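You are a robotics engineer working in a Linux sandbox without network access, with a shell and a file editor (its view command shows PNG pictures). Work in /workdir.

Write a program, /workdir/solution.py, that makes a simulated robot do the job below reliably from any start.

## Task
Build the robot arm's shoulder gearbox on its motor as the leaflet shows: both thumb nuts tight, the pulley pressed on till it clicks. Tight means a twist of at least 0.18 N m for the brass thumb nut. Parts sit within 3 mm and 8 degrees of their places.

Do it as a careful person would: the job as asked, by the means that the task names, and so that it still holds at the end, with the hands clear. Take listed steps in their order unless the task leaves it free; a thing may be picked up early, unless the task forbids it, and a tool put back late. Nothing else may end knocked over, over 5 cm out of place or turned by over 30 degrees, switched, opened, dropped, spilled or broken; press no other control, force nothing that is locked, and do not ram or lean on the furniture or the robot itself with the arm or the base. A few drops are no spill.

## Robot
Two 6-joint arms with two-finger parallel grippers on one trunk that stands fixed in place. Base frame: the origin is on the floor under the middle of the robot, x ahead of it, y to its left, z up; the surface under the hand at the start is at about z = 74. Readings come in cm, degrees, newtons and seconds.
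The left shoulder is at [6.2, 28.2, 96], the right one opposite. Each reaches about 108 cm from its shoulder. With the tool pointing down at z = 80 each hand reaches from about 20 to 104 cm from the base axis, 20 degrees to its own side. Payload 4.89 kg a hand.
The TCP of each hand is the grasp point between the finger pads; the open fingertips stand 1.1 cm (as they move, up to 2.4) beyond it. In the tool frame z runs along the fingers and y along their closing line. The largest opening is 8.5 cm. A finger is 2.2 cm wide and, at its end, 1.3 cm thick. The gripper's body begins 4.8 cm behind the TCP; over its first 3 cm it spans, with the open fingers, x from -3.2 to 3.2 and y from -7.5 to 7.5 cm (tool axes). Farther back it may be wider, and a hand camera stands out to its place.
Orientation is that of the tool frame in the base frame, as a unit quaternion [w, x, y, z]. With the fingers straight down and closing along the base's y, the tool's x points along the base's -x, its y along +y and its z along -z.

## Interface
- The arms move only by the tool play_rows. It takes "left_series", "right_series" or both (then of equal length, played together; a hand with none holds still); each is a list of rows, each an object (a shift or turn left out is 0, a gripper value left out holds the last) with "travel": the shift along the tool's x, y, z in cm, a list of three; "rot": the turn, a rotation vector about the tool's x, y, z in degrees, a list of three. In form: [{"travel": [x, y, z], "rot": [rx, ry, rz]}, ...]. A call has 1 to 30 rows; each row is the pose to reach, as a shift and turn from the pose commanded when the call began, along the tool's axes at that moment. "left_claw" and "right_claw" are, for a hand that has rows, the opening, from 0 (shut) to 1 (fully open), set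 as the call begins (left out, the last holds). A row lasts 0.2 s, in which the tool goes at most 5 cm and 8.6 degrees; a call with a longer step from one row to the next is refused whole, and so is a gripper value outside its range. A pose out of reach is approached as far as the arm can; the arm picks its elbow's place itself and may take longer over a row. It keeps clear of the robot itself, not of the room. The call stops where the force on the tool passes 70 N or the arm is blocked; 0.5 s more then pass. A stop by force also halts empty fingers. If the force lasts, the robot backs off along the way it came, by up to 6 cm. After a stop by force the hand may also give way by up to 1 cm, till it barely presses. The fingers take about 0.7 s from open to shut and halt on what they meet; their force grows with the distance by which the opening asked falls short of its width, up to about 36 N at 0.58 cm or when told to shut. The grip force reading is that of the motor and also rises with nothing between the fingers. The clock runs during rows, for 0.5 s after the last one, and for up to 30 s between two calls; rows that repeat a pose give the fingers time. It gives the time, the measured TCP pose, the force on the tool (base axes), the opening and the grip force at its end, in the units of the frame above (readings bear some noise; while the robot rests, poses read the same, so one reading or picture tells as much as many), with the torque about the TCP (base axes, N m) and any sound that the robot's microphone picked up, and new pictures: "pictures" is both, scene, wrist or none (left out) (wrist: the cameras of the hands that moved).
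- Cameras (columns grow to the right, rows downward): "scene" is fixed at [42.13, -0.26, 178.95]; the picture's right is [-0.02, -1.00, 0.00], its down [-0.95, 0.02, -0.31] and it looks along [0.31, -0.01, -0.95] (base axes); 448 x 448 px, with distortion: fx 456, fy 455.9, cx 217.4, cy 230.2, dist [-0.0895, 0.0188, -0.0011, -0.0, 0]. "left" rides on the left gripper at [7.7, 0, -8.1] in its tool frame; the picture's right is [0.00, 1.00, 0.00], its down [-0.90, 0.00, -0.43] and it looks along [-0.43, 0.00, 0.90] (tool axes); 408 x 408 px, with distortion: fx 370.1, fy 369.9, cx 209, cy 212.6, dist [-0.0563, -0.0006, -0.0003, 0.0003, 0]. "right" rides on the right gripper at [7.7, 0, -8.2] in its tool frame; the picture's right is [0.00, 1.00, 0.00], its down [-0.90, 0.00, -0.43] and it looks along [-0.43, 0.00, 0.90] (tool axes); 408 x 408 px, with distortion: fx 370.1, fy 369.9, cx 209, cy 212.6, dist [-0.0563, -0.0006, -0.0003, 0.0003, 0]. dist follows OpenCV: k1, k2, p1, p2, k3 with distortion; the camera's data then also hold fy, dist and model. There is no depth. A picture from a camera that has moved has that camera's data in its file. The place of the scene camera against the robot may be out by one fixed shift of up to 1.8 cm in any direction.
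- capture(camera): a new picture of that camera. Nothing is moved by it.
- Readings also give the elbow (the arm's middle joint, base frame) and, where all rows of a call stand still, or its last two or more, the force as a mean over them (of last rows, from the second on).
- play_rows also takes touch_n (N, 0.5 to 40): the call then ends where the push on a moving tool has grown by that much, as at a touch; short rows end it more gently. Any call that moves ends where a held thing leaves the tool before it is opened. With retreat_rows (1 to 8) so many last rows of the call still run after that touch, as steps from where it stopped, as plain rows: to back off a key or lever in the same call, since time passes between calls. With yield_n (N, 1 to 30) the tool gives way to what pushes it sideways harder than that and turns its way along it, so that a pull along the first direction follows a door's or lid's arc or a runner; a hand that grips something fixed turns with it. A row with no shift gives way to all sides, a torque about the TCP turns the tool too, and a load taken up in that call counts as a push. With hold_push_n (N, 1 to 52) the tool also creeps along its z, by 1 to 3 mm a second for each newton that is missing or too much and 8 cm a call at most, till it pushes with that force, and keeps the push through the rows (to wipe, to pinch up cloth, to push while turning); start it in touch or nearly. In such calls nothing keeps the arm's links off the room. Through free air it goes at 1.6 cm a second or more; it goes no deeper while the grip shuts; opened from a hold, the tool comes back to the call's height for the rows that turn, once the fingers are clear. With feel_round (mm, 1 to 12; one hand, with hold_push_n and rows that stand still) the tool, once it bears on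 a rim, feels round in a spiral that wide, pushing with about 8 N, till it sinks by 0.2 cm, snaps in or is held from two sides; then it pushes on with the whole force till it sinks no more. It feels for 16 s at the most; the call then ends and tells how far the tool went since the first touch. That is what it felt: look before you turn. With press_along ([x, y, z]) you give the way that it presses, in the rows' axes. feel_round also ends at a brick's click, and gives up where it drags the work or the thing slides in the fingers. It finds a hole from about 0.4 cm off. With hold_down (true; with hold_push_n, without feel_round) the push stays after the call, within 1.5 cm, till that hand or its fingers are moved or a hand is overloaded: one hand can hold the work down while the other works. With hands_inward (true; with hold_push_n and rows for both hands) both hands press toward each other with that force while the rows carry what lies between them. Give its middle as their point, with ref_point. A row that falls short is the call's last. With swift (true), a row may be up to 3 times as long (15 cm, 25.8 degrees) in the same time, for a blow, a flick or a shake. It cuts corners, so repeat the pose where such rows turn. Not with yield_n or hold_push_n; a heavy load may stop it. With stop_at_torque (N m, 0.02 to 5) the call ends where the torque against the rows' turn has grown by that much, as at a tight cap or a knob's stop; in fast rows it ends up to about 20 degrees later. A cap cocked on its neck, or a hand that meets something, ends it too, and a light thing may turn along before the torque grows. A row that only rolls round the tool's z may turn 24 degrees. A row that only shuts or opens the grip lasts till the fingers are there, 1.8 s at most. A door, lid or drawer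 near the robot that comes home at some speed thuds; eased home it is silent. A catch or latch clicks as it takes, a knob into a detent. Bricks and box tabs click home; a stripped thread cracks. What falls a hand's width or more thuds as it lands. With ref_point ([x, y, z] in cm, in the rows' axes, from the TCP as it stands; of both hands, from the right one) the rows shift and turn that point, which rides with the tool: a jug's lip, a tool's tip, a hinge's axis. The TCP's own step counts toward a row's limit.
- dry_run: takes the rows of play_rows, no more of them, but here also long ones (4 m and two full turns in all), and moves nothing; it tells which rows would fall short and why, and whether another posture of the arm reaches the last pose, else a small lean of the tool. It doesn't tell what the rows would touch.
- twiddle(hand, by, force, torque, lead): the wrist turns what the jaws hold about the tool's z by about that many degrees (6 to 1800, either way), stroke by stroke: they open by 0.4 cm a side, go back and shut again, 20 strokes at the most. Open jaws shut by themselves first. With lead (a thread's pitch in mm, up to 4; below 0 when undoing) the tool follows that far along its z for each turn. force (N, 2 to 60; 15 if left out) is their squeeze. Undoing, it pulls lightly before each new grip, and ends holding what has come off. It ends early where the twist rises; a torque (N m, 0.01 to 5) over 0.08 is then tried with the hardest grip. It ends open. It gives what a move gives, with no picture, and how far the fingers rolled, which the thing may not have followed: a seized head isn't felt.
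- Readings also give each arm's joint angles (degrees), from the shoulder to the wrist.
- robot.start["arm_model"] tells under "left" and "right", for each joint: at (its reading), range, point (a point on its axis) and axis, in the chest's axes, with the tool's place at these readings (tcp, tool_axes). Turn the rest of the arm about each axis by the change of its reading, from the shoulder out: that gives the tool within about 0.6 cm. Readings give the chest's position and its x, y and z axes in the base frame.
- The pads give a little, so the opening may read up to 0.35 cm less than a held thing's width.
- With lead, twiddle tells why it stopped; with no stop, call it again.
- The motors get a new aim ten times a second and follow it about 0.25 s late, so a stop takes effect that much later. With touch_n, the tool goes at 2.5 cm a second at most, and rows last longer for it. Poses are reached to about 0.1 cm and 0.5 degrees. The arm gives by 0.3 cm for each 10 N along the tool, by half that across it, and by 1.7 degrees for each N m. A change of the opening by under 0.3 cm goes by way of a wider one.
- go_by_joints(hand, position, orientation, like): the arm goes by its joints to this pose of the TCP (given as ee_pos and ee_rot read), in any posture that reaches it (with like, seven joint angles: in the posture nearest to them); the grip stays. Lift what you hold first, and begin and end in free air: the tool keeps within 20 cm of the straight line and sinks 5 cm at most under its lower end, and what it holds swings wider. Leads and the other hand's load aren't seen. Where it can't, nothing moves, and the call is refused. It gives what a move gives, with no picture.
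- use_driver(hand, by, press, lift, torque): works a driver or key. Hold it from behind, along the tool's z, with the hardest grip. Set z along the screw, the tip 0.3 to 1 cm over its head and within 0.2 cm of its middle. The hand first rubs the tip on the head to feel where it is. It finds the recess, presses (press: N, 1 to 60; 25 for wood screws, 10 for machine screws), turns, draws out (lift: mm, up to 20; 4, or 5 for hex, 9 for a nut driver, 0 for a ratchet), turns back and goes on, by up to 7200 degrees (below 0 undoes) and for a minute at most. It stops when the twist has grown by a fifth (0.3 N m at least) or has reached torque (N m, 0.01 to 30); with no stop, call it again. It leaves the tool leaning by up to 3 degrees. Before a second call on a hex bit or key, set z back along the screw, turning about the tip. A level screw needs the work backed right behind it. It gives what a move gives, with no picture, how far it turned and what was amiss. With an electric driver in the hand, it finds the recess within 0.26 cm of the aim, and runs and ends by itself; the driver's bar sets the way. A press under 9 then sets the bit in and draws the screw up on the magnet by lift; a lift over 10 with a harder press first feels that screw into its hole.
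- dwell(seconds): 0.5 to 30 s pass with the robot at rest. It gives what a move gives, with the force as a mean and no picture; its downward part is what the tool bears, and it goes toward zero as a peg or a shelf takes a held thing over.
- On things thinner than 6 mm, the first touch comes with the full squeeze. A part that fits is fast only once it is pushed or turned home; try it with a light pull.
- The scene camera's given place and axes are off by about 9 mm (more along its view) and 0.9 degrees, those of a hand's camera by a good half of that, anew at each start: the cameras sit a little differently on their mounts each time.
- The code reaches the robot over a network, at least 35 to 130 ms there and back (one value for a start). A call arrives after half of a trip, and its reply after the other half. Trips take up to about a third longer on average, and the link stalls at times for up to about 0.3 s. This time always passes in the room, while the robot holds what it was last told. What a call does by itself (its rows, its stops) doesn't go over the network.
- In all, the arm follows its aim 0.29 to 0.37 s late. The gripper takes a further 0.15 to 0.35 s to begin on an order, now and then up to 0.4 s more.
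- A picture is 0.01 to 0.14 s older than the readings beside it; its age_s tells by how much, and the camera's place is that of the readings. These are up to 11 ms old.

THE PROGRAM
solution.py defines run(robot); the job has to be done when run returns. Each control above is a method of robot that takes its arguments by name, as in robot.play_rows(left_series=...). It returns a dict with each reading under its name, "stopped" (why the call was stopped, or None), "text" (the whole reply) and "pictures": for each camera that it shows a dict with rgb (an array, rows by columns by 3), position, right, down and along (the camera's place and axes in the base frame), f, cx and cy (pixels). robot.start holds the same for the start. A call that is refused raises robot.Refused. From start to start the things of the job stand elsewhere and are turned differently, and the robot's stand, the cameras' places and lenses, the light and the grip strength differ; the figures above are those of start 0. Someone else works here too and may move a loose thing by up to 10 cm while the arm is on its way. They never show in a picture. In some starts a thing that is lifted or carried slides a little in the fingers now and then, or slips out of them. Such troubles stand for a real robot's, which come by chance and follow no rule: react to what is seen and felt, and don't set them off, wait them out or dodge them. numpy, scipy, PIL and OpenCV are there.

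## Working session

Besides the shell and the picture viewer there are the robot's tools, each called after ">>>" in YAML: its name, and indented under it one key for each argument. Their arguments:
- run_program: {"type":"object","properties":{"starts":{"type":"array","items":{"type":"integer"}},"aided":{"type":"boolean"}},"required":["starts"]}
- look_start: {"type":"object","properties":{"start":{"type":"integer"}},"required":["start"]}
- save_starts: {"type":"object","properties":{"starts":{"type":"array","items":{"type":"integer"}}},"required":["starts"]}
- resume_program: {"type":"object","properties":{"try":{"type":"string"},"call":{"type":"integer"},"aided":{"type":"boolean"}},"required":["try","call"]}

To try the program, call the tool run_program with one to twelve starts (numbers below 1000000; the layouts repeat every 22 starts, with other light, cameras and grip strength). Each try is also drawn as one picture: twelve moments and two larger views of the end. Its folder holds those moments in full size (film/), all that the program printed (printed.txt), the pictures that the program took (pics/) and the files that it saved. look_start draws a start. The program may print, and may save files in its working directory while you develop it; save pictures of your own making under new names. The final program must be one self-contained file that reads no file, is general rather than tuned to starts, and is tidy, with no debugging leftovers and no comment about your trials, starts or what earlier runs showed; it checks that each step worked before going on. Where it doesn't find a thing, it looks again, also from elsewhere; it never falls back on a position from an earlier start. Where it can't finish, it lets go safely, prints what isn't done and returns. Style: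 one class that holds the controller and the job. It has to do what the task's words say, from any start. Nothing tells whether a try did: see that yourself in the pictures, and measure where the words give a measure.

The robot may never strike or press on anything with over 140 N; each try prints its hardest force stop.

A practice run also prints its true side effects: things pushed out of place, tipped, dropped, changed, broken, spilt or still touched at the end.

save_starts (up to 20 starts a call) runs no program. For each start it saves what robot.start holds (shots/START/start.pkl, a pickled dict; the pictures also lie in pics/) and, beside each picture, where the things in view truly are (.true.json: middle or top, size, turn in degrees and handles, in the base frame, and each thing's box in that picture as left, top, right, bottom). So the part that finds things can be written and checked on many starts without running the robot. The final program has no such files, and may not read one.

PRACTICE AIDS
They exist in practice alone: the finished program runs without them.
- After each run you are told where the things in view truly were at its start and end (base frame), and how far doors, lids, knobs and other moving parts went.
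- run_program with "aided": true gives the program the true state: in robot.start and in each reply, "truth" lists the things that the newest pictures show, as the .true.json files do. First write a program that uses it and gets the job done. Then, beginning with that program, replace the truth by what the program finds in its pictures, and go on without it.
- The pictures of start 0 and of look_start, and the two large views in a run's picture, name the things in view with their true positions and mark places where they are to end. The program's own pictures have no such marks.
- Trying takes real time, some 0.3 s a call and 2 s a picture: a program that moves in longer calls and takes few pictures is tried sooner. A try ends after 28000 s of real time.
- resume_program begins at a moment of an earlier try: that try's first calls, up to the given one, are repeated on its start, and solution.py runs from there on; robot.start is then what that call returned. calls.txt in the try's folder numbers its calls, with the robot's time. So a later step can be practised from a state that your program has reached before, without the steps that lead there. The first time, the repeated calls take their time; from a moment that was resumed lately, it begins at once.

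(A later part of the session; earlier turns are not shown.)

```bash
cd /workdir/dev; cat c_class.py d_stock.py
```

```text
class Unfinished(Exception):
    """A step could not be done."""


class Mishap(Exception):
    """Something got in the way of a step, which may be tried again."""


class GearboxJob:
    """The controller of both arms and the job."""

    def __init__(self, robot):
        self.robot = robot
        self.now = robot.start
        chest = np.array(self.now["chest position"])
        self.shoulder = {h: chest + self.now["arm_model"][h]["point"][0] for h in HANDS}
        self.aim = {h: self.pose(h) for h in HANDS}
        self.doubt = {h: 1.0 for h in HANDS}
        self.mount = {h: np.zeros(6) for h in HANDS}
        self.table_z = TABLE_Z
        self.working = "left"
        self.motor = self.table = self.block = self.fixtures = self.held = None
        self.parts, self.fitted, self.setbacks = [], [], []
        self.clicked = self.slid = False
        self.cruise = TABLE_Z + 19.5

    # ------------------------------------------------------------------ arms

    def order(self, control, /, **arguments):
        """Runs one of the robot's controls and takes up its readings."""
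        try:
            self.now = control(**arguments)
        except self.robot.Refused as refusal:
            raise Mishap(f"a call was refused: {refusal}") from refusal
        self.clicked |= any(sound in self.now["text"] for sound in ("snap", "click"))

    def pose(self, hand):
        w, x, y, z = self.now[hand + "_ee_rot"]
        return np.array(self.now[hand + "_ee_pos"]), Rotation.from_quat([x, y, z, w]).as_matrix()

    def opening(self, hand):
        return self.now[hand + "_grip_width"]

    def bearing_of(self, hand, point):
        """The heading of the arm's plane when its wrist is over the point."""
        dx, dy = (point - self.shoulder[hand])[:2]
        side = np.arcsin(WRIST_SIDE / max(np.hypot(dx, dy), 20.0))
        return np.degrees(np.arctan2(dy, dx) + (side if hand == "left" else -side))

    def wrist(self, hand, position, axes):
        """At a tool pose: the middle of the wrist's first joint, its axis, and the link that leaves it."""
        centre = position - TOOL_LENGTH * axes[:, 2]
        normal = polar(1.0, self.bearing_of(hand, centre) + 90)
        link = unit(np.cross(axes[:, 2], normal))
        return centre - WRIST_STEP * link, normal, link

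    def arm_state(self, hand, position, axes):
        """The shoulder-to-wrist distance and the wrist's roll at a tool pose."""
        joint, normal, link = self.wrist(hand, position, axes)
        span = joint - self.shoulder[hand]
        stretch = np.linalg.norm(span - (span @ normal) * normal)
        return stretch, np.degrees(np.arctan2(link @ axes[:, 1], -link @ axes[:, 0]))

    def reaches(self, hand, position, axes):
        stretch, roll = self.arm_state(hand, position, axes)
        return stretch <= ARM_LENGTH and abs(roll) <= ROLL_RANGE

    def ease(self, hand, position, axes, pivot):
        """The pose, leant about the pivot just far enough for the arm to reach it."""
        hinge = polar(1.0, self.bearing_of(hand, position) - 90)
        for angle in np.arange(0.0, 50.0, 0.25):
            lean = spin(hinge * angle)
            eased = pivot + lean @ (position - pivot), lean @ axes
            if self.arm_state(hand, *eased)[0] <= ARM_LENGTH:
                break
        return eased

    def force(self, hand):
        return np.array(self.now[hand + "_force"])

    def unloaded(self, hand):
        """The pose that the tool would take if nothing pushed on it."""
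        position, axes = self.pose(hand)
        give = axes @ (self.force(hand) @ axes * COMPLIANCE)
        return position - give, spin(-1.7 * np.array(self.now[hand + "_ft_torque"])) @ axes

    def play(self, hand, poses, opening=None, **options):
        """Goes through the poses, a row each. Tells whether it got to the last without a touch."""
        for first in range(0, len(poses), 30):
            origin, frame = self.aim[hand]
            part = poses[first:first + 30]
            options[hand + "_series"] = [
                {"travel": (frame.T @ (p - origin)).tolist(), "rot": spin_of(frame.T @ r).tolist()} for p, r in part]
            if opening is not None:
                options[hand + "_claw"] = float(np.clip(opening / FULL_OPENING, 0.0, 1.0))
            self.order(self.robot.play_rows, **options)
            position, axes = self.unloaded(hand)
            goal, length = part[-1][0], np.linalg.norm(part[-1][0] - origin)
            if self.now["stopped"] and length > 0.05:
                goal = origin + (goal - origin) * ((position - origin) @ (goal - origin)) / length ** 2
            # The commanded pose drifts with the length of a call, and the tool jitters about it.
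            self.doubt[hand] += (0.04 * length) ** 2 + (np.linalg.norm(position - goal) > 0.3)
            trust = self.doubt[hand] / (self.doubt[hand] + JITTER ** 2)
            self.doubt[hand] *= 1.0 - trust
            self.aim[hand] = goal + trust * (position - goal), axes
            if self.held and self.opening(self.held.hand) < self.held.width - 0.5:
                raise Mishap(f"the {self.held.kind} slipped out of the fingers")
            if self.now["stopped"] and "touch_n" not in options:
                raise Mishap(self.now["stopped"])
            if self.now["stopped"]:
                return False
        return True

    def call(self, control, hand, /, **arguments):
        """Runs a control that finds its own way, and takes up the pose in which it ends."""
        self.order(control, **arguments)
        self.aim[hand], self.doubt[hand] = self.unloaded(hand), 1.0

    def angles(self, hand, position, axes):
        """Yaw, lean and side lean of a pose, the yaw counted the way that the wrist can roll."""
        angles = Rotation.from_matrix(axes @ TOOL_DOWN).as_euler("ZYX", degrees=True)
        heading = self.bearing_of(hand, position)
        angles[0] = heading + wrap(angles[0] - heading)
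        return angles

    def line(self, hand, start, goal, step):
        """Poses along the straight way to the goal, leant about the held part's foot where they are out of reach."""
        (origin, frame), (position, axes) = start, goal
        pivot = self.held.offset if self.held and self.held.hand == hand else np.zeros(3)
        first, last = self.angles(hand, origin, frame), self.angles(hand, position, axes)
        count = max(1, np.ceil(np.linalg.norm(position - origin) / step), np.ceil(np.linalg.norm(last - first) / 7.5))
        while True:
            poses = [(origin, frame)]
            for share in np.arange(1, count + 1) / count:
                r = Rotation.from_euler("ZYX", first + share * (last - first), degrees=True).as_matrix() @ TOOL_DOWN
                p = origin + share * (position - origin)
                poses.append(self.ease(hand, p, r, p + r @ pivot))
            if all(np.linalg.norm(q - p) < 4.8 and np.linalg.norm(spin_of(r.T @ s)) < 8.3
                   for (p, r), (q, s) in zip(poses, poses[1:])):
                return poses[1:]
            count = np.ceil(count * 1.3)

    def move(self, hand, position, axes=None, step=4.0, **options):
        axes = self.aim[hand][1] if axes is None else axes
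        return self.play(hand, self.line(hand, self.aim[hand], (position, axes), step), **options)

    def creep(self, hand, position, axes=None, touch=5.0, **options):
        """Goes to the pose in short calls, which are exact. Tells whether it got there untouched."""
        start = self.aim[hand][0]
        count = max(1, int(np.ceil(np.linalg.norm(position - start) / 0.55)))
        for left in range(count - 1, -1, -1):
            goal = position + UP * (start - position)[2] * left / count
            if not self.move(hand, goal, axes, step=0.2, touch_n=touch, **options) or self.force(hand)[2] > touch:
                return False
        return True

    def travel(self, hand, position, axes, height, **options):
        """Goes up to the height, across, and down to the pose."""
        origin, frame = self.aim[hand]
        height = max(height, position[2])
        if origin[2] < height - 0.5:
            self.move(hand, np.r_[origin[:2], height], frame)
        self.move(hand, np.r_[position[:2], height], axes, **options)
        if position[2] < height:
            self.move(hand, position, axes)

    def park(self, hand):
        home = self.shoulder[hand] + [46.0, 14.0 if hand == "left" else -14.0, 4.0]
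        if np.linalg.norm(self.aim[hand][0] - home) > 2.0:
            self.travel(hand, home, attitude(0.0), self.cruise)

    def use(self, hand):
        """Clears the way for this hand."""
        self.park("right" if hand == "left" else "left")
        self.working = hand

    # --------------------------------------------------------------- cameras

    def look(self, hand):
        """A picture from the hand's camera, with the tool's pose at that moment."""
        self.order(self.robot.play_rows, **{hand + "_series": [{}]}, pictures="wrist")
        picture = self.now["pictures"][hand]
        told = Rotation.from_matrix(np.array([picture[k] for k in ("right", "down", "along")]).T).as_matrix()
        view = Record(hand=hand, rgb=picture["rgb"].astype(np.float32), dist=picture["dist"],
                      focal=np.array([picture["f"], picture["fy"]]), centre=np.array([picture["cx"], picture["cy"]]),
                      tcp=self.pose(hand)[0], tool=told @ CAMERA_AXES.T, opening=self.opening(hand))
        self.place_camera(view, self.mount[hand])
        self.mask_fingers(view)
        return view

    @staticmethod
    def place_camera(view, mount):
        view.position = view.tcp + view.tool @ (CAMERA_PLACE + mount[:3])
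        view.axes = view.tool @ CAMERA_AXES @ spin(mount[3:])

    @staticmethod
    def mask_fingers(view):
        """Sets view.clear: 1 where the picture shows neither the fingers nor its own border."""
        view.clear = np.zeros(view.rgb.shape[:2], np.float32)
        view.clear[3:-3, 3:-3] = 1.0
        for box in hand_boxes(view.opening)[:2]:
            corners = np.array([[x, y, z] for x in box[:, 0] for y in box[:, 1] for z in box[:, 2]])
            for side in (1, -1):
                pixels = project(view, view.tcp + (corners * [1, side, 1]) @ view.tool.T)
                cv2.fillConvexPoly(view.clear, cv2.convexHull(pixels.round().astype(np.int32)), 0.0)
        view.clear = cv2.erode(view.clear, np.ones((5, 5), np.uint8))

    def facing(self, hand, target, distance, yaw, lean):
        """The tool pose in which the camera faces the target."""
        axes = attitude(yaw, lean)
        position = target - axes @ (CAMERA_PLACE + self.mount[hand][:3] + distance * CAMERA_AXES[:, 2])
        return self.ease(hand, position, axes, target)

    # ----------------------------------------------------------------- motor

    def on_motor(self, radius=0.0, angle=0.0, z=0.0):
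        return self.motor.place + polar(radius, self.motor.yaw + angle, z)

    def spot_motor(self, view, centre, half):
        """The best match for the motor's plate near the centre: score and place."""
        cell = 0.12
        grid = level_grid(centre, half + 7.0, cell)
        pixels = project(view, grid)
        seen = sample(view.clear, pixels) > 0.99
        red, green, blue = (sample(view.rgb[..., k], pixels) + 8.0 for k in range(3))
        level = np.median(view.rgb.mean(2))
        brass = ndimage.uniform_filter(seen * (np.minimum(red, 1.3 * green) > 1.5 * blue) * 1.0, 7)
        dark = seen * (red + green + blue < 3.2 * level) * (abs(np.log(red / blue)) < 0.3) * 1.0
        distance = np.linalg.norm(level_grid([0, 0, 0], 3.6, cell), axis=2)
        band = ((distance > 1.6) & (distance < 3.6)) * 1.0
        score = np.minimum(brass / 0.5, 1.0) * cv2.filter2D(dark, -1, band / band.sum()) ** 2
        score[np.abs(grid - centre).max(2) > half] = 0.0
        return score.max(), grid[np.unravel_index(score.argmax(), score.shape)]

    def match_plate(self, view, place, yaws, half):
        """Slides and turns the ring of holes over the picture. Gives contrast, place and yaw."""
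        shade = np.log(cv2.GaussianBlur(view.rgb.mean(2), (0, 0), 1.2) + 8.0)
        cell = 0.08
        grid = level_grid(place, half + 4.4, cell)
        plane = sample(shade, project(view, grid))
        distance = np.linalg.norm(level_grid([0, 0, 0], 0.96, cell), axis=2)
        inside, rim = (distance < 0.52) * 1.0, ((distance > 0.72) & (distance < 0.95)) * 1.0
        contrast = np.clip(cv2.filter2D(plane, -1, rim / rim.sum() - inside / inside.sum()), -0.25, 0.25)
        middle, count = len(grid) // 2, round(half / cell)
        best = (-np.inf, None, None)
        for yaw in yaws:
            offsets = np.round(polar(RING_RADIUS / cell, yaw + np.arange(7) * 360 / 7)[:, :2]).astype(int) + middle
            score = np.mean([contrast[i - count:i + count + 1, j - count:j + count + 1] for i, j in offsets], 0)
            score = ndimage.gaussian_filter(score, 1.5)
            if score.max() > best[0]:
                i, j = np.unravel_index(score.argmax(), score.shape)
                best = score.max(), grid[middle - count + i, middle - count + j], yaw
        return best

    def find_motor(self):
        """Looks over the table for the motor, then from close by for the way that it is turned."""
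        for x, y in ((80, 8), (80, -16), (80, 30), (92, 0), (70, 0)):
            hand = "left" if y >= 0 else "right"
            self.use(hand)
            centre = np.array([x, y, self.table_z + PLATE_HEIGHT])
            self.travel(hand, *self.facing(hand, centre, 40.0, 0.0, 0.0), self.table_z + 22.0, opening=FULL_OPENING)
            score, place = self.spot_motor(self.look(hand), centre, 20.0)
            if score < 0.4:
                continue
            hand = self.nearest(place)
            self.use(hand)
            self.travel(hand, *self.facing(hand, place, 24.0, 0.0, 0.0), self.table_z + 20.0, opening=FULL_OPENING)
            view = self.look(hand)
            contrast, place, yaw = self.match_plate(view, place, np.arange(0.0, 360 / 7, 2.0), 2.5)
            if contrast < 0.1:
                continue
            yaws = yaw + np.arange(7) * 360 / 7
            red = cv2.GaussianBlur(view.rgb[..., 0], (0, 0), 2.0)
            shine = [np.min([sample(red, project(view, place + polar(r, a, np.linspace(2.4, 4.0, 6)))).mean()
                             for r in (STUD_RADIUS, -STUD_RADIUS)]) for a in yaws]
            self.motor = Record(place=place, yaw=wrap(yaws[np.argmax(shine)]))
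            return hand
        raise Unfinished("the motor was not found")

    def calibrate(self, first):
        """Looks at the motor's holes from many sides, then solves for both camera mounts and the motor."""
        views = []
        for hand in sorted(HANDS, key=lambda h: h != first):
            self.use(hand)
            heading = self.bearing_of(hand, self.motor.place)
            for distance, yaw, lean in ((26, 0, 0), (20, 0, -25), (20, 70, 0), (20, 140, 0), (22, 60, 18),
< truncated lines 287-291 >
...+ np.arange(-3, 4), 2.2)
                if contrast > 0.1:
                    view.holes = project(view, place + polar(RING_RADIUS, yaw + np.arange(7) * 360 / 7))
                    views.append(view)
                    self.adjust(views, 0)
            if sum(view.hand == hand for view in views) < 5:
                raise Unfinished(f"the {hand} camera could not be calibrated")
        for reach in (3.0, 2.0, 1.5):
            self.adjust(views, reach)
        self.table_z = self.motor.place[2] - PLATE_HEIGHT

    def adjust(self, views, reach):
        """One least-squares fit of mounts and motor: to the holes' middles, or with a reach to their rims."""
        def holes(values):
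            return values[12:15] + polar(RING_RADIUS, values[15] + np.arange(7) * 360 / 7)

        def misfit(values):
            rims = circles(holes(values), values[16], 24)[0]
            errors = [values[:12] * 0.3, [(values[14] - TABLE_Z - PLATE_HEIGHT) * 20.0, values[16] - HOLE_RADIUS]]
            for view, (pixels, across, contrast) in zip(views, edges):
                self.place_camera(view, values[:6] if view.hand == "left" else values[6:12])
                if reach:
                    errors.append(((project(view, rims) - pixels) * across).sum(1) * (contrast > 1.0))
                else:
                    errors.append((project(view, holes(values)) - view.holes).ravel() * 0.5)
            return np.concatenate(errors)

        values = np.r_[self.mount["left"], self.mount["right"], self.motor.place, self.motor.yaw, HOLE_RADIUS]
        model = circles(holes(values), HOLE_RADIUS, 24, outward=False)
        edges = [find_edges(view, view.rgb.mean(2), *model, reach) for view in views]
        values = least_squares(misfit, values, loss="soft_l1", f_scale=0.5, x_scale="jac", ftol=1e-5).x
        self.mount = {"left": values[:6], "right": values[6:12]}
        self.motor = Record(place=values[12:15], yaw=values[15])

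    # ----------------------------------------------------------- loose parts

    def missing(self):
        """The kinds of which too few are known."""
        kinds = [family(part.kind) for part in self.parts + self.fitted]
        return {kind for kind, count in NEEDED.items() if kinds.count(kind) < count}

    def take_stock(self):
        """Lists the loose parts. While some are missing, it looks closely at what may be one, and from elsewhere."""
        for shift in (0.0, 5.0, -5.0):
            earlier, views = self.parts, self.survey(shift)
            found = [part for part in self.map_table(views) if self.inside(part.place) > margin(part.kind)]
            found.sort(key=lambda part: PARTS[part.kind].least - part.score)
            self.parts = [part for part in found if self.is_sure(part)]
            self.verify([part for part in found + earlier if not self.setbacks_at(part.place)])
            if self.missing():
                self.verify(sorted(self.search_all(views) + found + earlier, key=lambda part: self.setbacks_at(part.place)))
            if not self.missing():
                return

    def verify(self, candidates):
        """Locates those of the candidates that would make up for missing parts, each place once."""
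        first = len(self.setbacks)
        for part in candidates:
            if family(part.kind) in self.missing() and self.is_new(part) and not self.setbacks_at(part.place, first):
                self.locate(part)

    def survey(self, shift):
        """Pictures of the whole table."""
        views = []
        for hand in sorted(HANDS, key=lambda h: h != self.working):
            self.use(hand)
            side = 1.0 if hand == "left" else -1.0
            for ahead, aside, lean in ((-8.0, 11.0, -10.0), (-8.0, 35.0, -10.0), (13.0, 35.0, 8.0), (13.0, 11.0, 8.0)):
                target = np.r_[self.motor.place[:2] * [1.0, 0.6] + [ahead + shift, side * aside + shift], self.table_z]
                pose = self.facing(hand, target, 36.0, 4.0 * shift, lean - shift)
                self.travel(hand, *pose, self.cruise, opening=FULL_OPENING)
                views.append(sort_colours(self.look(hand)))
        return views

    def map_table(self, views):
        """Finds the table's extent and the fixed things on it. Gives what look like loose parts."""
        grid = level_grid(np.r_[self.motor.place[:2] * [1.0, 0.6], self.table_z], 60.0, CELL)[220:-160]
        layers = [overlay([view], grid, ["table"]) for view in views]
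        seen = np.max([weight for _, weight in layers], 0) > 0.1
        bare = np.max([masks[0] * (weight > 0.1) for masks, weight in layers], 0) > 0.5
        top = convex(largest(ndimage.binary_opening(bare, iterations=2)))
        self.table = Record(grid=grid, inside=depth_in(top), tall=self.table.tall if self.table else top)

        wood = overlay(views, grid + BLOCK_HEIGHT * UP, ["wood"])[0][0] > 0.5
        wood = largest(ndimage.binary_opening(wood & (self.table.inside > 3.0), iterations=3))
        self.block = Record(place=self.motor.place, yaw=0.0, body=[])
        if wood.sum() * CELL ** 2 > 30.0:
            centre, size, yaw = cv2.minAreaRect(grid[wood][:, :2].astype(np.float32))
            tabs = [slab(2.2, 2.3, 0.0, 0.55) + [end * (max(size) / 2 + 1.1), 0.0, 0.0] for end in (1, -1)]
            self.block = Record(place=np.r_[centre, self.table_z], yaw=yaw + 90.0 * (size[0] < size[1]),
                                body=tabs + [slab(max(size), min(size), 0.0, BLOCK_HEIGHT)])
        found = self.find_parts(views, grid)
        self.parts = [part for part in found if family(part.kind) != "pin" or self.is_sure(part)]

        # Whatever else has always hidden much of the table may be tall: the taller, the farther in from its rim.
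        known = np.zeros(bare.shape, np.uint8)
        for piece in self.pieces():
            cells = (piece - grid[0, 0])[:, 1::-1] / CELL
            cv2.fillConvexPoly(known, cv2.convexHull(cells.round().astype(np.int32)), 1)
        taken = top & ~bare
        height = np.minimum(1.5 + 2.2 * depth_in(taken | ~top), 30.0)
        unknown = ndimage.binary_opening(taken & ~ndimage.binary_dilation(known, iterations=8), iterations=3)
        labels, count = ndimage.label(unknown)
        areas = ndimage.sum(seen, labels, np.arange(1, count + 1)) * CELL ** 2
        tall = np.isin(labels, np.flatnonzero(areas > 12.0) + 1) & ndimage.binary_dilation(self.table.tall, iterations=20)
        marks = tall & ~ndimage.binary_erosion(tall)
        marks[::5, ::5] = tall[::5, ::5]
        self.fixtures = np.concatenate([grid[marks] + share * height[marks, None] * UP for share in (0.3, 0.65, 1.0)])
        self.table.inside, self.table.tall = depth_in(top & ~tall), tall
        return found

    def inside(self, points):
        """How far points lie inside the open part of the table."""
        cells = np.atleast_2d(points - self.table.grid[0, 0])[..., 1::-1] / CELL
        return sample(self.table.inside, cells)

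    def pieces(self, but=None):
        """The convex pieces of all known things."""
        things = [(self.motor, MOTOR_BODY), (self.block, self.block.body)]
        things += [(part, PARTS[part.kind].body) for part in self.parts + self.fitted if part is not but]
        return [placed(piece, thing) for thing, body in things for piece in body]

    def support(self, place):
        """The height of the surface on which a part at about this place lies."""
        tops = [piece[:, 2].max() for piece in self.pieces() if covers(piece, place)]
        return min(tops or [self.table_z], key=lambda top: abs(top - place[2]))

    def find_parts(self, views, grid):
        """What look like loose parts on the grid in these views, the larger kinds first."""
        table = overlay(views, grid, ["table"])[0][0]
        claim(views, self.motor, MOTOR_BODY)
        claim(views, self.block, self.block.body[:2])
        for part in self.fitted:
            claim(views, part, PARTS[part.kind].body)
        found, inside = [], self.inside(grid)
        for kind, spec in PARTS.items():
            if not spec.face or spec.tilt == 180:
                continue
            score, yaw = match(views, kind, grid, CELL)
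            size = 2 * int((spec.radius + 1.5) / CELL) + 1
            score *= ramp(cv2.blur(table, (size, size)), 0.1, 0.3) * (inside > margin(kind))
            while score.max() > spec.least:
                cell = np.unravel_index(score.argmax(), score.shape)
                found.append(Record(kind=kind, place=grid[cell].copy(), yaw=yaw[cell], score=score[cell]))
                if kind != "pin" or self.is_sure(found[-1]):
                    claim(views, found[-1], spec.body)
                score[np.linalg.norm(grid - grid[cell], axis=2) < 1.8 * spec.radius] = 0.0
        return found

    def claim_known(self, views, kind, point=None):
        """Claims anew the known things that may be taken for a part of the kind; with a point, also what may hide it."""
        pieces, grey = self.pieces(), PARTS[kind].tint in ("white", "bright", "glint")
        things = [(self.motor, MOTOR_POSTS), (self.block, self.block.body[:2])]
        things += [(part, PARTS[part.kind].body) for part in self.parts + self.fitted
                   if family(part.kind) == family(kind) or (grey and part.kind != "disc")]
        alike = [placed(piece, thing) for thing, body in things for piece in body]
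        for view in views:
            nearer = [] if point is None else [piece[(piece - point) @ unit(point - view.position) < -1.5] for piece in pieces]
            view.unclaimed = view.clear * (1 - cv2.dilate(silhouette(view, alike + nearer), np.ones((3, 3), np.uint8)))

    def search(self, views, names, grid, heights):
        """What look like parts of these names, however they lie and at any of the heights over the grid."""
        found = []
        for kind in (kind for name in names for kind in kinds_of(name)):
            self.claim_known(views, kind)
            for point in [point for point in traces(views, kind, grid, heights) if self.inside(point) > 0.8][:3]:
                self.claim_known(views, kind, point)
                found.append(fit_shape(views, kind, point))
        return found

    def search_all(self, views):
        """Searches the views of the table, and new ones of the motor, for the missing parts; the likeliest first."""
        found = self.search(views, self.missing(), self.table.grid[::2, ::2], np.arange(0.5, 5.0, 0.6))
        found += self.search(self.look_round(self.on_motor(z=-4.0), 33.0), self.missing(),
                             level_grid(self.on_motor(z=-PLATE_HEIGHT), 12.0, 0.25), np.arange(0.5, 14.0, 0.5))
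        return sorted((part for part in found if part.score > 0.2), key=lambda part: -part.score)[:6]

    def setbacks_at(self, place, first=0):
        """How often a look or a grip has failed near the place."""
        return sum(np.linalg.norm(place - other) < 1.5 for other in self.setbacks[first:])

    def is_sure(self, part):
        """Whether a match is good enough to count without a closer look."""
        return (part.kind != "lying pin" and part.score > PARTS[part.kind].least + 0.15
                and self.inside(part.place) > 2.0 and not self.setbacks_at(part.place))

    def is_new(self, part):
        return not any(np.linalg.norm(part.place - known.place) < 1.0
                       or covers(placed(np.concatenate(PARTS[known.kind].body), known), part.place) for known in self.parts)

    def forget(self, part):
        self.parts = [other for other in self.parts if other is not part]

    def nearest(self, place):
        return min(HANDS, key=lambda hand: np.linalg.norm(place - self.shoulder[hand]))

    def look_round(self, place, distance):
        """Pictures of a place from up to four sides."""
        hand, views = self.nearest(place), []
        self.use(hand)
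        for yaw in self.bearing_of(hand, place) + np.array([-135.0, -45.0, 45.0, 135.0]):
            pose = self.facing(hand, place, distance, yaw, 0.0)
            if self.room(hand, *pose, hand_boxes(FULL_OPENING), self.obstacles()) > 0.5:
                self.travel(hand, *pose, self.cruise, opening=FULL_OPENING)
                views.append(sort_colours(self.look(hand)))
        return views

    def locate(self, part, grip=None):
        """Looks at a part from close by and lists it as it is seen, or forgets it. Gives what it lists."""
        self.forget(part)
        seen = self.close_up(part, grip) or self.examine(part)
        if not seen:
            self.setbacks.append(part.place)
        return seen

    def close_up(self, part, grip):
        """Lists a part, and new neighbours, if one picture shows it plainly on the table. Its place is then exact."""
        if not PARTS[part.kind].face or not part.place[2] == self.support(part.place) == self.table_z:
            return None
        hand = grip.hand if grip else self.nearest(part.place)
        self.use(hand)
        heading = self.bearing_of(hand, part.place)
        yaw = grip.yaw if grip and grip.axes[2, 2] < -0.99 else heading
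        for back in np.arange(0.0, 20.0):
            position = part.place + 15.5 * UP - polar(back, heading)
            axes = attitude(heading if back else yaw, -back)
            if self.reaches(hand, position, axes):
                break
        self.travel(hand, position, axes, self.cruise, opening=FULL_OPENING)
        view = sort_colours(self.look(hand))
        claim([view], self.block, self.block.body[:2])
        seen = sight(view, part.kind, part.place, 1.5)
        if family(part.kind) in ("nut", "pulley"):
            seen = sight(view, "inverted " * is_inverted(view, seen) + family(part.kind), seen.place, 0.6)
        if seen.score < 0.75 or (seen.share < 0.55 and part.kind != "lying pin") or not self.is_new(seen):
            return None
        seen.exact = True
        self.parts.append(seen)
        for other in self.find_parts([view], level_grid(seen.place, 13.0, CELL)):
            if self.is_sure(other) and self.is_new(other):
                self.parts.append(other)
        return seen

    def examine(self, part):
        """Lists a part if pictures from all round show it about its place, in whatever way and at whatever height."""
        name, middle = family(part.kind), placed(np.concatenate(PARTS[part.kind].shape), part).mean(0)
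        grid, heights = level_grid(middle, PARTS[name].radius + 3.0, 0.25), np.arange(-3.0, 3.1, 0.5)
        views = self.look_round(middle, 27.0)
        found = self.search(views, [name], grid, heights[middle[2] + heights > self.table_z]) if len(views) > 1 else []
        seen = max(found, key=lambda part: part.score, default=None)
        if not seen or seen.score < 0.45:
            return None
        level = self.support(seen.place)
        seen.place[2] = level if -1.2 < seen.place[2] - level < 0.45 else max(seen.place[2], self.table_z)
        seen.exact = False
        self.parts.append(seen)
        return seen
```

```bash
cd /workdir/dev; head -c 29000 e_job.py
```

```text
    # -------------------------------------------------------------- planning

    def obstacles(self, but=None):
        """Points on everything that a hand must keep clear of, and that it could not rise past."""
        return np.concatenate([self.fixtures, placed(UNDER_PLATE, self.motor)] + self.pieces(but))

    def room(self, hand, position, axes, boxes, points):
        """How far the hand and the wrist keep from the points and from the table."""
        joint, normal, _ = self.wrist(hand, position, axes)
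        aside = normal * (WRIST_SIDE if hand == "left" else -WRIST_SIDE)
        housings = np.array([position - TOOL_LENGTH * axes[:, 2], joint, joint + aside / 2, joint + aside])
        lowest = position[2] + np.minimum(boxes[1:, 0] * axes[2], boxes[1:, 1] * axes[2]).sum(1).min()
        return min(clearance(points, position, axes, boxes), lowest - self.table_z - 0.5,
                   cdist(housings, points).min(initial=99.0) - WRIST_RADIUS,
                   housings[:, 2].min() - self.table_z - WRIST_RADIUS - 1.0)

    def best_pose(self, hands, poses, width, gap, points, rise=4.0):
        """Of the hands and the poses in their reach, the choice that keeps farthest from the points, or None."""
        boxes, choices = hand_boxes(width + gap, width), []
        points = points[np.linalg.norm((points - poses[0][0])[:, :2], axis=1) < 45.0]
        for hand, (index, (position, axes)) in product(hands, enumerate(poses)):
            across = max(0.0, position[1] * (-1.0 if hand == "left" else 1.0))
            if across < 25.0 and self.reaches(hand, position, axes) and self.reaches(hand, position + rise * UP, axes):
                room = self.room(hand, position, axes, boxes, points)
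                yaw, lean, _ = self.angles(hand, position, axes)
                cost = abs(yaw - self.bearing_of(hand, position)) / 600 + abs(lean) / 60 + across / 60 - min(room, 1.0)
                choices.append(Record(hand=hand, index=index, position=position, axes=axes, yaw=yaw, room=room,
                                      cost=cost + 0.1 * (hand != self.working), opening=width + gap))
        return min((choice for choice in choices if choice.room > 0.1), key=lambda choice: choice.cost, default=None)

    def plan_grip(self, part, fitters, ranks=None):
        """The best way to take a part, or None. A grip of rank 0 serves to fit the part or to tip it;
        any other only to bring it to a better place."""
        spec = PARTS[part.kind]
        body, plate = placed(np.concatenate(spec.body), part), placed(UNDER_PLATE, self.motor)
        if body[:, 2].max() < self.motor.place[2] and any(covers(plate, point) for point in body):
            return None
        if spec.tilt:
            half = (spec.tilt - PARTS[spec.then].tilt) / 2
            ways = [(HANDS, spec, (half + 5.0, 5.0 - half), (spec.back,)), (HANDS, spec, (0.0,), (0.0,))]
        else:
            ways = [(fitters.hands, spec, leans, (0.0,)) for leans in ((fitters.lean,), LEANS[:3])]
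        holds = [spec, BY_ITS_ENDS] if part.kind == "lying pin" else [spec]
        ways += [(HANDS, hold, leans, (0.0,)) for leans in ((0.0,), LEANS) for hold in holds]
        ways += [(HANDS, hold, LEANS, (hold.slack, -hold.slack)) for hold in holds]
        for rank, (hands, hold, leans, shifts) in enumerate(ways[:ranks]):
            sides = np.arange(0.0, 360.0, 10.0)
            if hold.across is not None:
                sides = part.yaw + hold.across - 90.0 + np.arange(0.0, 360.0, min(hold.period, 180) if rank else hold.period)
            poses = [grip_pose(hold, part.place + polar(shift, side), side + 180.0 * (lean < 0), lean)
                     for lean, side, shift in product(leans, sides, shifts)]
            grip = self.best_pose(hands, poses, hold.width, 2.0 if hold is BY_ITS_ENDS else 1.0, self.obstacles(part))
            if grip:
                grip.part, grip.hold, grip.rank = part, hold, rank
                return grip
        return None

    def fitters(self, kind, seat):
        """The hands that can hold a part of the kind in its seat, and the lean that they need for it."""
        spec = PARTS[kind]
        for lean, rise in ((0.0, 7.0), (0.0, 1.0), (-10.0, 4.0), (-20.0, 4.0)):
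            poses = [grip_pose(spec, seat, yaw, lean) for yaw in np.arange(0.0, 360.0, 10.0)]
            hands = [hand for hand in HANDS if self.best_pose([hand], poses, spec.width, 1.0, self.obstacles(), rise)]
            if hands:
                return Record(hands=hands, lean=lean)
        raise Unfinished(f"the seat of the {kind} is out of reach")

    def best_turn(self, place, yaws, rise):
        """Of these turns of the held part at the place, the one that leaves the hand the most room, or None."""
        poses = [self.holding(place, yaw) for yaw in yaws]
        choice = self.best_pose([self.held.hand], poses, self.held.width, 0.7, self.obstacles(), rise)
        return choice and yaws[choice.index]

    def free_spot(self, fitters):
        """A place on the table, and a turn, at which the held part can be set down for the fitters."""
        kind, yaws = self.held.kind, np.arange(0.0, 360.0, 15.0)
        outline = np.concatenate([share * np.concatenate(PARTS[kind].body) for share in (1.0, 0.7, 0.35)])
        outlines = np.array([outline @ turn("z", yaw).T for yaw in yaws])
        others = cKDTree(self.obstacles()[:, :2])
        spots = self.table.grid[::10, ::10][self.table.inside[::10, ::10] > 4.0]
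        room = others.query(spots[:, :2])[0] - PARTS[kind].radius
        spots = spots[np.argsort(0.03 * cdist(spots, [self.foot(), self.motor.place]).sum(1) - np.minimum(room, 5.0))]
        for ranks, lean in ((1, 0.0), (2, -20.0)):
            for spot in spots:
                if not any(self.reaches(hand, spot + 8.0 * UP, attitude(self.bearing_of(hand, spot), lean))
                           for hand in fitters.hands):
                    continue
                points = spot + outlines
                free = np.minimum(others.query(points[..., :2])[0], self.inside(points) - 1.0).min(1) > 1.0
                yaw = self.best_turn(spot, yaws[free], 4.0) if free.any() else None
                if yaw is not None and self.plan_grip(Record(kind=kind, place=spot, yaw=yaw), fitters, ranks):
                    return spot, yaw
        raise Unfinished(f"there is no free spot for the {kind}")

    # -------------------------------------------------------------- handling

    def set_opening(self, hand, opening):
        self.play(hand, [self.aim[hand]], opening=opening)

    def reach_down(self, grip, above):
        """Comes down on a planned pose from this far above it. Tells how far over it a touch stopped the hand."""
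        hand, start = grip.hand, grip.position + above * UP
        self.use(hand)
        self.travel(hand, np.r_[start[:2], max(start[2], self.aim[hand][0][2])], grip.axes,
                    self.cruise if grip.axes[2, 2] > -0.99 else 0.0, opening=grip.opening)
        self.set_opening(hand, grip.opening)
        self.move(hand, start, grip.axes, step=2.5)
        if (self.move(hand, grip.position + 0.4 * UP, grip.axes, step=0.5, touch_n=4.0)
                and self.creep(hand, grip.position, grip.axes)):
            return 0.0
        self.move(hand, self.aim[hand][0] + 0.2 * UP, grip.axes)
        return max(self.aim[hand][0][2] - grip.position[2], 0.1)

    def pick(self, grip):
        """Takes a part that was just located. One that is to be tipped counts as its next kind from then on."""
        hand, part, spec = grip.hand, grip.part, PARTS[grip.part.kind]
        short = self.reach_down(grip, height_of(part.kind) - grip.hold.grip + (0.8 if part.exact else 2.0))
        if short < 1.5:
            self.set_opening(hand, 0.0)
        if abs(self.opening(hand) - grip.hold.width) > 0.4:
            self.set_opening(hand, grip.opening)
            self.setbacks.append(part.place)
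            raise Mishap(f"the fingers missed the {part.kind}")
        tcp, axes = self.pose(hand)
        kind, foot, frame = part.kind, part.place, turn("z", part.yaw)
        if spec.tilt and grip.rank == 0:
            side = turn("z", np.degrees(np.arctan2(-axes[1, 2], -axes[0, 2])))
            kind, frame = spec.then, side @ turn("y", spec.tilt - PARTS[spec.then].tilt)
            foot = part.place + side @ spec.foot - frame @ PARTS[kind].foot
        self.held = Record(kind=kind, hand=hand, width=self.opening(hand), frame=axes.T @ frame,
                           offset=axes.T @ (foot - tcp) * [1.0, 0.0, 1.0],
                           ready=part.exact and not (short or spec.tilt or grip.rank))
        if self.held.ready:
            self.held.as_taken = self.sight_held()
        self.forget(part)
        if not self.move(hand, self.aim[hand][0] + 2.0 * UP, step=0.5, touch_n=15.0):
            self.release()
            self.setbacks.append(part.place)
            raise Mishap(f"the {part.kind} is stuck")

    def drag(self, part):
        """Draws a part that can't be taken toward open space, with the shut fingertips on its top."""
        spec, points = PARTS[part.kind], self.obstacles(part)
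        self.setbacks.append(part.place)
        body = placed(np.concatenate(spec.body), part)
        walls = cKDTree(points[points[:, 2] > part.place[2] + 0.3, :2])

        def space(shift):
            way = body + np.linspace(0.2, 1.0, 5)[:, None, None] * shift
            return np.log(np.clip(np.minimum(walls.query(way[..., :2])[0], self.inside(way)).min(1), 0.05, 3.0)).sum()

        top = body[body[:, 2] > body[:, 2].max() - 0.15].mean(0)
        poses = [grip_pose(Record(width=0.0, grip=-0.3), top + polar(shift, part.yaw), yaw, lean) for lean, yaw, shift
                 in product(LEANS, np.arange(0.0, 360.0, 30.0), (0.0, spec.slack, -spec.slack))]
        # A part that can roll is drawn mainly along its axis.
        shifts = polar(1.0, np.arange(0.0, 360.0, 15.0)) * [4.0, 2.0 if spec.across == 90.0 else 4.0, 0.0]
        for shift in sorted(shifts @ turn("z", part.yaw).T, key=space, reverse=True)[:4]:
            touch = self.best_pose(HANDS, poses, 0.0, 0.0, np.r_[points, points - shift / 2, points - shift])
            if touch:
                self.reach_down(touch, 2.0)
                self.push(touch.hand, 3.0, 16, shift)
                self.move(touch.hand, self.aim[touch.hand][0] + 2.5 * UP, step=0.5)
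                part.place = part.place + 0.7 * shift
                return
        raise Mishap(f"the {part.kind} can't be got at")

    def holding(self, place, yaw):
        """The tool's pose in which the held part stands upright at the place, turned by the yaw."""
        axes = turn("z", yaw) @ self.held.frame.T
        return place - axes @ self.held.offset, axes

    def foot(self):
        """Where the held part's foot is."""
        position, axes = self.pose(self.held.hand)
        return position + axes @ self.held.offset

    def sight_held(self):
        """What the camera sees of the held part, with its shift along the tool's axes from where it should be."""
        view = sort_colours(self.look(self.held.hand))
        seen = sight(view, self.held.kind, self.foot(), 0.7)
        seen.shift = (seen.place - self.foot()) @ view.tool
        return seen

    def check_grip(self):
        """Looks whether the held part has slid in the fingers. Once in a step, that calls for a new grip;
        after that, the part is felt into its seat."""
        before, seen = self.held.as_taken, self.sight_held()
        plain = seen.score > 0.75 * before.score and min(seen.share, before.share) > 0.25
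        if plain and np.linalg.norm(seen.shift - before.shift) > 0.25 and not self.slid:
            self.slid = True
            raise Mishap(f"the {self.held.kind} slid in the fingers")

    def release(self):
        """Lets the held part go and draws the fingers up past it."""
        held, self.held = self.held, None
        self.set_opening(held.hand, held.width + 0.7)
        rise = height_of(held.kind) - PARTS[held.kind].grip + 1.2
        self.move(held.hand, self.aim[held.hand][0] + rise * UP, step=0.8)

    def convey(self, place, yaw):
        """Brings the held part to the place, no higher than it and the hand need to pass over things."""
        held, hand = self.held, self.held.hand
        start, goal = self.aim[hand], self.holding(place, yaw)
        body = held.offset + np.concatenate(PARTS[held.kind].body) @ held.frame.T
        points, boxes = self.obstacles(), hand_boxes(held.width)
        way, floors = [start] + self.line(hand, start, goal, CARRY_STEP), []
        for position, axes in way:
            part = position + body @ axes.T
            under = points[cKDTree(part[:, :2]).query(points[:, :2])[0] < 2.0, 2].max(initial=self.table_z)
            z = position[2] + under + 1.0 + PARTS[held.kind].slide - part[:, 2].min()
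            while z < self.cruise and self.room(hand, np.r_[position[:2], z - 1.0], axes, boxes, points) < 0.5:
                z += 0.5
            floors.append(min(z, self.cruise))
        floors[0], floors[-1] = max(floors[0], start[0][2]), max(floors[-1], goal[0][2])
        track = [position[:2] for position, _ in way]
        heights = np.max(floors - 1.5 * np.maximum(cdist(track, track) - 1.0, 0.0), axis=1)
        way = [start] + [(np.r_[position[:2], z], axes) for (position, axes), z in zip(way, heights)] + [goal]
        self.play(hand, [pose for leg in zip(way, way[1:]) for pose in self.line(hand, *leg, 1.2 * CARRY_STEP)])

    def put_aside(self, fitters):
        """Sets the held part down on a free spot, by touch."""
        held = self.held
        spot, yaw = self.free_spot(fitters)
        self.convey(spot + (2.0 + PARTS[held.kind].slide) * UP, yaw)
        if self.move(held.hand, *self.holding(spot + 0.9 * UP, yaw), step=0.3, touch_n=3.0):
            self.creep(held.hand, *self.holding(spot - 1.6 * UP, yaw), touch=3.0)
        self.parts.append(Record(kind=held.kind, place=np.r_[self.foot()[:2], self.table_z], yaw=yaw))
        self.release()

    def choose(self, kind, fitters):
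        """The part of the kind to take next, and a grip for it if there is one. What lies on something goes first."""
        def preference(pair):
            part, grip = pair
            ease = (part.kind != kind, grip.rank, grip.cost) if grip else (2,)
            return (-round(part.place[2] - self.table_z), *ease)

        pairs = [(part, self.plan_grip(part, fitters)) for part in self.parts if family(part.kind) == kind]
        if not pairs:
            raise Mishap(f"no {kind} is to be found")
        return min(pairs, key=preference)

    def fetch(self, kind, fitters):
        """Takes a part of the kind upright with one of the fitters. Where it must, it first draws the part
        into the open, tips it, or brings it to them."""
        for _ in range(12):
            part = self.locate(*self.choose(kind, fitters))
            if not part:
                self.take_stock()
                continue
            grip = self.plan_grip(part, fitters)
            if not grip or self.setbacks_at(part.place) % 3 == 2:
                self.drag(part)
                continue
            self.pick(grip)
            if self.held.ready:
                return
            self.put_aside(fitters)
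        raise Mishap(f"no {kind} could be taken")

    def carry(self, place, yaw, above, period=10.0):
        """Brings the held part over its seat. Gives the turn that it then has."""
        hand = self.held.hand
        yaw = self.best_turn(place, yaw + np.arange(0.0, 360.0, period), 0.0)
        if yaw is None:
            raise Mishap(f"the hand has no room at the seat of the {self.held.kind}")
        self.convey(place + (above + 1.5) * UP, yaw)
        self.check_grip()
        self.creep(hand, *self.holding(place + above * UP, yaw))
        return yaw

    def push(self, hand, force, rows=3, shift=(0.0, 0.0, 0.0), **options):
        """Pushes straight down with this force, and meanwhile moves by the shift."""
        frame = self.aim[hand][1]
        options[hand + "_series"] = [{"travel": (frame.T @ shift * (row + 1) / rows).tolist()} for row in range(rows)]
        self.call(self.robot.play_rows, hand, hold_push_n=force, press_along=(-frame[2]).tolist(), **options)

    def lower(self, place, yaw, slack=0.2, force=12.0):
        """Lowers the held part till its foot is within the slack of the place; on a rim it feels for the way in."""
        hand = self.held.hand
        for width in (2.0, 3.0, 4.0):
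            self.creep(hand, *self.holding(place - 0.4 * UP, yaw), touch=min(force, 8.0))
            if self.foot()[2] - place[2] > slack:
                self.push(hand, force, feel_round=width)
            if self.foot()[2] - place[2] <= slack:
                return
            self.move(hand, *self.holding(np.r_[place[:2], self.foot()[2] + 0.4], yaw), step=0.3)
        raise Mishap(f"the {self.held.kind} did not go into its seat")

    def inspect(self, kind, seat):
        """Looks at a seat from above, from up to three sides. Gives the part as seen in it, or None."""
        hand = self.working
        position, heading = np.r_[seat[:2], self.motor.place[2] + SHAFT_TOP + 6.0], self.bearing_of(hand, seat)
        for yaw in (self.angles(hand, *self.aim[hand])[0], heading + 50.0, heading - 50.0):
            self.travel(hand, position, attitude(yaw), position[2], opening=FULL_OPENING)
            seen = sight(sort_colours(self.look(hand)), kind, seat, 0.8)
            if seen.score > 0.7 * PARTS[kind].least and np.linalg.norm(seen.place - seat) < 0.25:
                return seen
        return None

    def withdraw(self):
        """After a mishap: feels whether the working hand still holds its part, draws it up, and parks the other."""
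        hand, held, self.held = self.working, self.held, None
        if held and self.opening(hand) < 0.4:
            self.set_opening(hand, held.width)
        elif held and self.opening(hand) < held.width + 0.4:
            self.held, held.width = held, self.opening(hand)
        position = self.aim[hand][0]
        self.move(hand, position + 2.0 * UP, step=0.5)
        if not self.held:
            self.move(hand, np.r_[position[:2], max(position[2] + 2.0, self.cruise)])
        self.use(hand)

    def recover(self, kind, seat, fitters):
        """Makes ready for another try: sets down what the hand still holds, or else looks over the table again.
        Gives the part if it has dropped into its seat and needs no fastening."""
        self.withdraw()
        if self.held:
            self.put_aside(fitters)
            return None
        seen = kind not in ("nut", "pulley") and self.inspect(kind, seat)
        if not seen:
            self.take_stock()
        return seen

    # ------------------------------------------------------------------- job

    def fit(self, kind, seat, insert):
        """One step of the leaflet: fetches a part, lets insert put it into its seat, and checks it there."""
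        fitters, trouble = self.fitters(kind, self.last_hold(kind, seat)), None
        self.slid = False
        for _ in range(10):
            try:
                seen = trouble and self.recover(kind, seat, fitters)
                if not seen:
                    self.fetch(kind, fitters)
                    insert(seat)
                    self.release()
                    seen = self.inspect(kind, seat)
                if not seen:
                    raise Mishap(f"the {kind} is not seen in its seat")
                self.fitted.append(Record(kind=kind, place=seat, yaw=seen.yaw))
                return
            except Mishap as mishap:
                print(f"Trouble: {mishap}.")
                trouble = mishap
        raise Unfinished(str(trouble))

    def last_hold(self, kind, seat):
        """The lowest place of a part at which the fingers still have room: the cover's boss stops them short."""
        return seat + 0.6 * UP * (kind == "bearing" and seat[2] > self.motor.place[2] + COVER_TOP)

    def insert_cam_bearing(self, seat):
        """The bearing goes over the motor's shaft first, and then aside onto the cam."""
        between = (seat + self.motor.place) / 2
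        yaw = self.carry(between, 0.0, CAM_TIP + 0.3)
        self.creep(self.held.hand, *self.holding(between + (CAM_TIP - 0.4) * UP, yaw))
        self.lower(seat, yaw)

    def insert_disc(self, seat):
        self.lower(seat, self.carry(seat, self.motor.yaw + 30.0, CAM_TIP + 0.3, 60.0))

    def insert_pin(self, seat):
        self.lower(seat, self.carry(seat, 0.0, 2.5))

    def insert_rotor(self, seat):
        """The rotor's drive pins go into the holes of the disc."""
        self.show_rotor()
        disc = next(part for part in self.fitted if part.kind == "disc")
        self.lower(seat, self.carry(seat, disc.yaw, 2.3, 60.0))

    def show_rotor(self):
        """Holds the rotor up to the other hand's camera, to learn how its drive pins are turned."""
        hand = self.held.hand
        other, side = ("right", 1.0) if hand == "left" else ("left", -1.0)
        place = np.array([self.shoulder[hand][0] + 64.0, 10.0 * side, self.table_z + 23.0])
        relative = self.angles(hand, *self.holding(place, 0.0))[0]
        self.convey(place, -relative)
        position, axes = self.facing(other, place + 0.5 * UP, 19.0, 55.0 * side, -85.0)
        self.move(other, position - 8.0 * axes[:, 2] + 3.0 * UP, axes, opening=FULL_OPENING)
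        self.move(other, position, axes)
        best = 0.0
        for extra in (0.0, 10.0, -10.0):
            self.move(hand, *self.holding(place, extra - relative))
            yaw, lead = find_drive_pins(self.look(other), self.foot())
            if lead > best:
                best, frame = lead, self.pose(hand)[1].T @ turn("z", yaw)
            if best > 1.08:
                break
        self.held.frame = frame
        self.move(other, position - 8.0 * axes[:, 2] + 3.0 * UP, axes)
        self.park(other)
        if best < 1.06:
            raise Mishap("the rotor's drive pins are not where they should be")

    def insert_cover(self, seat):
        self.lower(seat, self.carry(seat, self.motor.yaw, SHAFT_TOP - STANDOFF_TOP + 0.4, 180.0))

    def insert_nut(self, seat):
        """Sets the nut on its thread and turns it down till it is tight on the cover."""
        hand, left = self.held.hand, THREAD_LENGTH
        self.lower(seat + left * UP, self.carry(seat, 0.0, STUD_TOP - COVER_TOP + 0.4), 0.25, 6.0)
        for _ in range(6):
            self.call(self.robot.twiddle, hand, hand=hand, by=1440, lead=10 * THREAD_PITCH, torque=NUT_TORQUE)
            left -= self.now["fingers rolled"] / 360 * THREAD_PITCH
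            if "torque asked for" in self.now["text"] and left < 0.25:
                return
            upright = attitude(self.angles(hand, *self.aim[hand])[0])
            self.creep(hand, seat + (max(left, 0.0) + self.held.offset[2]) * UP, upright)
        raise Mishap("the nut could not be tightened")

    def insert_top_bearing(self, seat):
        """The bearing goes down the rotor's shaft till the fingers meet the cover's boss, which is all but home."""
        yaw = self.carry(self.last_hold("bearing", seat), 0.0, SHAFT_TOP - BEARING_FOOT - 0.2)
        self.lower(self.on_motor(z=BOSS_TOP - PARTS["bearing"].grip), yaw)

    def insert_pulley(self, seat):
        """Presses the pulley onto the rotor's shaft till it clicks."""
        yaw = self.carry(seat, self.motor.yaw, SHAFT_TOP - PULLEY_FOOT + 0.4, 60.0)
        self.clicked = False
        self.lower(seat, yaw, 0.9, 8.0)
        for force in (12.0, 18.0, 24.0):
            self.push(self.held.hand, force, 6)
            if self.clicked:
                return
        raise Mishap("the pulley did not click")

    def build(self):
        """The steps of the leaflet, in their order."""
        self.calibrate(self.find_motor())
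        self.take_stock()
        cam = self.on_motor(CAM_OFFSET)
        self.fit("bearing", cam, self.insert_cam_bearing)
        self.fit("disc", cam, self.insert_disc)
        disc = self.fitted[-1]
        for hole in (0, 3, 4, 1, 2, 5, 6):
            self.fit("pin", self.on_motor(RING_RADIUS, hole * 360 / 7, PIN_FOOT), self.insert_pin)
        disc.yaw = (self.inspect("disc", cam) or disc).yaw
        self.fit("rotor", self.on_motor(z=ROTOR_FOOT), self.insert_rotor)
        self.fit("cover", self.on_motor(z=STANDOFF_TOP), self.insert_cover)
        for angle in (0.0, 180.0):
            self.fit("nut", self.on_motor(STUD_RADIUS, angle, COVER_TOP), self.insert_nut)
        self.fit("bearing", self.on_motor(z=BEARING_FOOT), self.insert_top_bearing)
        self.fit("pulley", self.on_motor(z=PULLEY_FOOT), self.insert_pulley)

    def give_up(self, trouble):
        """Tells what isn't done, and sets down what the hand still holds."""
        done = [part.kind for part in self.fitted]
        left = [f"{count - done.count(kind)} x {kind}" for kind, count in NEEDED.items() if done.count(kind) < count]
        print(f"The gearbox is not finished, because {trouble}. Not fitted: {', '.join(left)}.")
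        self.withdraw()
        if self.held:
            self.put_aside(Record(hands=HANDS, lean=0.0))

    def run(self):
        """Does the job, or as much of it as it can, and takes the hands clear."""
        try:
            try:
                self.build()
                print("The gearbox is built: both nuts are tight and the pulley has clicked.")
            except (Unfinished, Mishap) as trouble:
                self.give_up(trouble)
            for hand in HANDS:
                self.park(hand)
        except (Unfinished, Mishap) as trouble:
            print(f"The hands could not be taken clear, because {trouble}.")


def run(robot):
    GearboxJob(robot).run()
```

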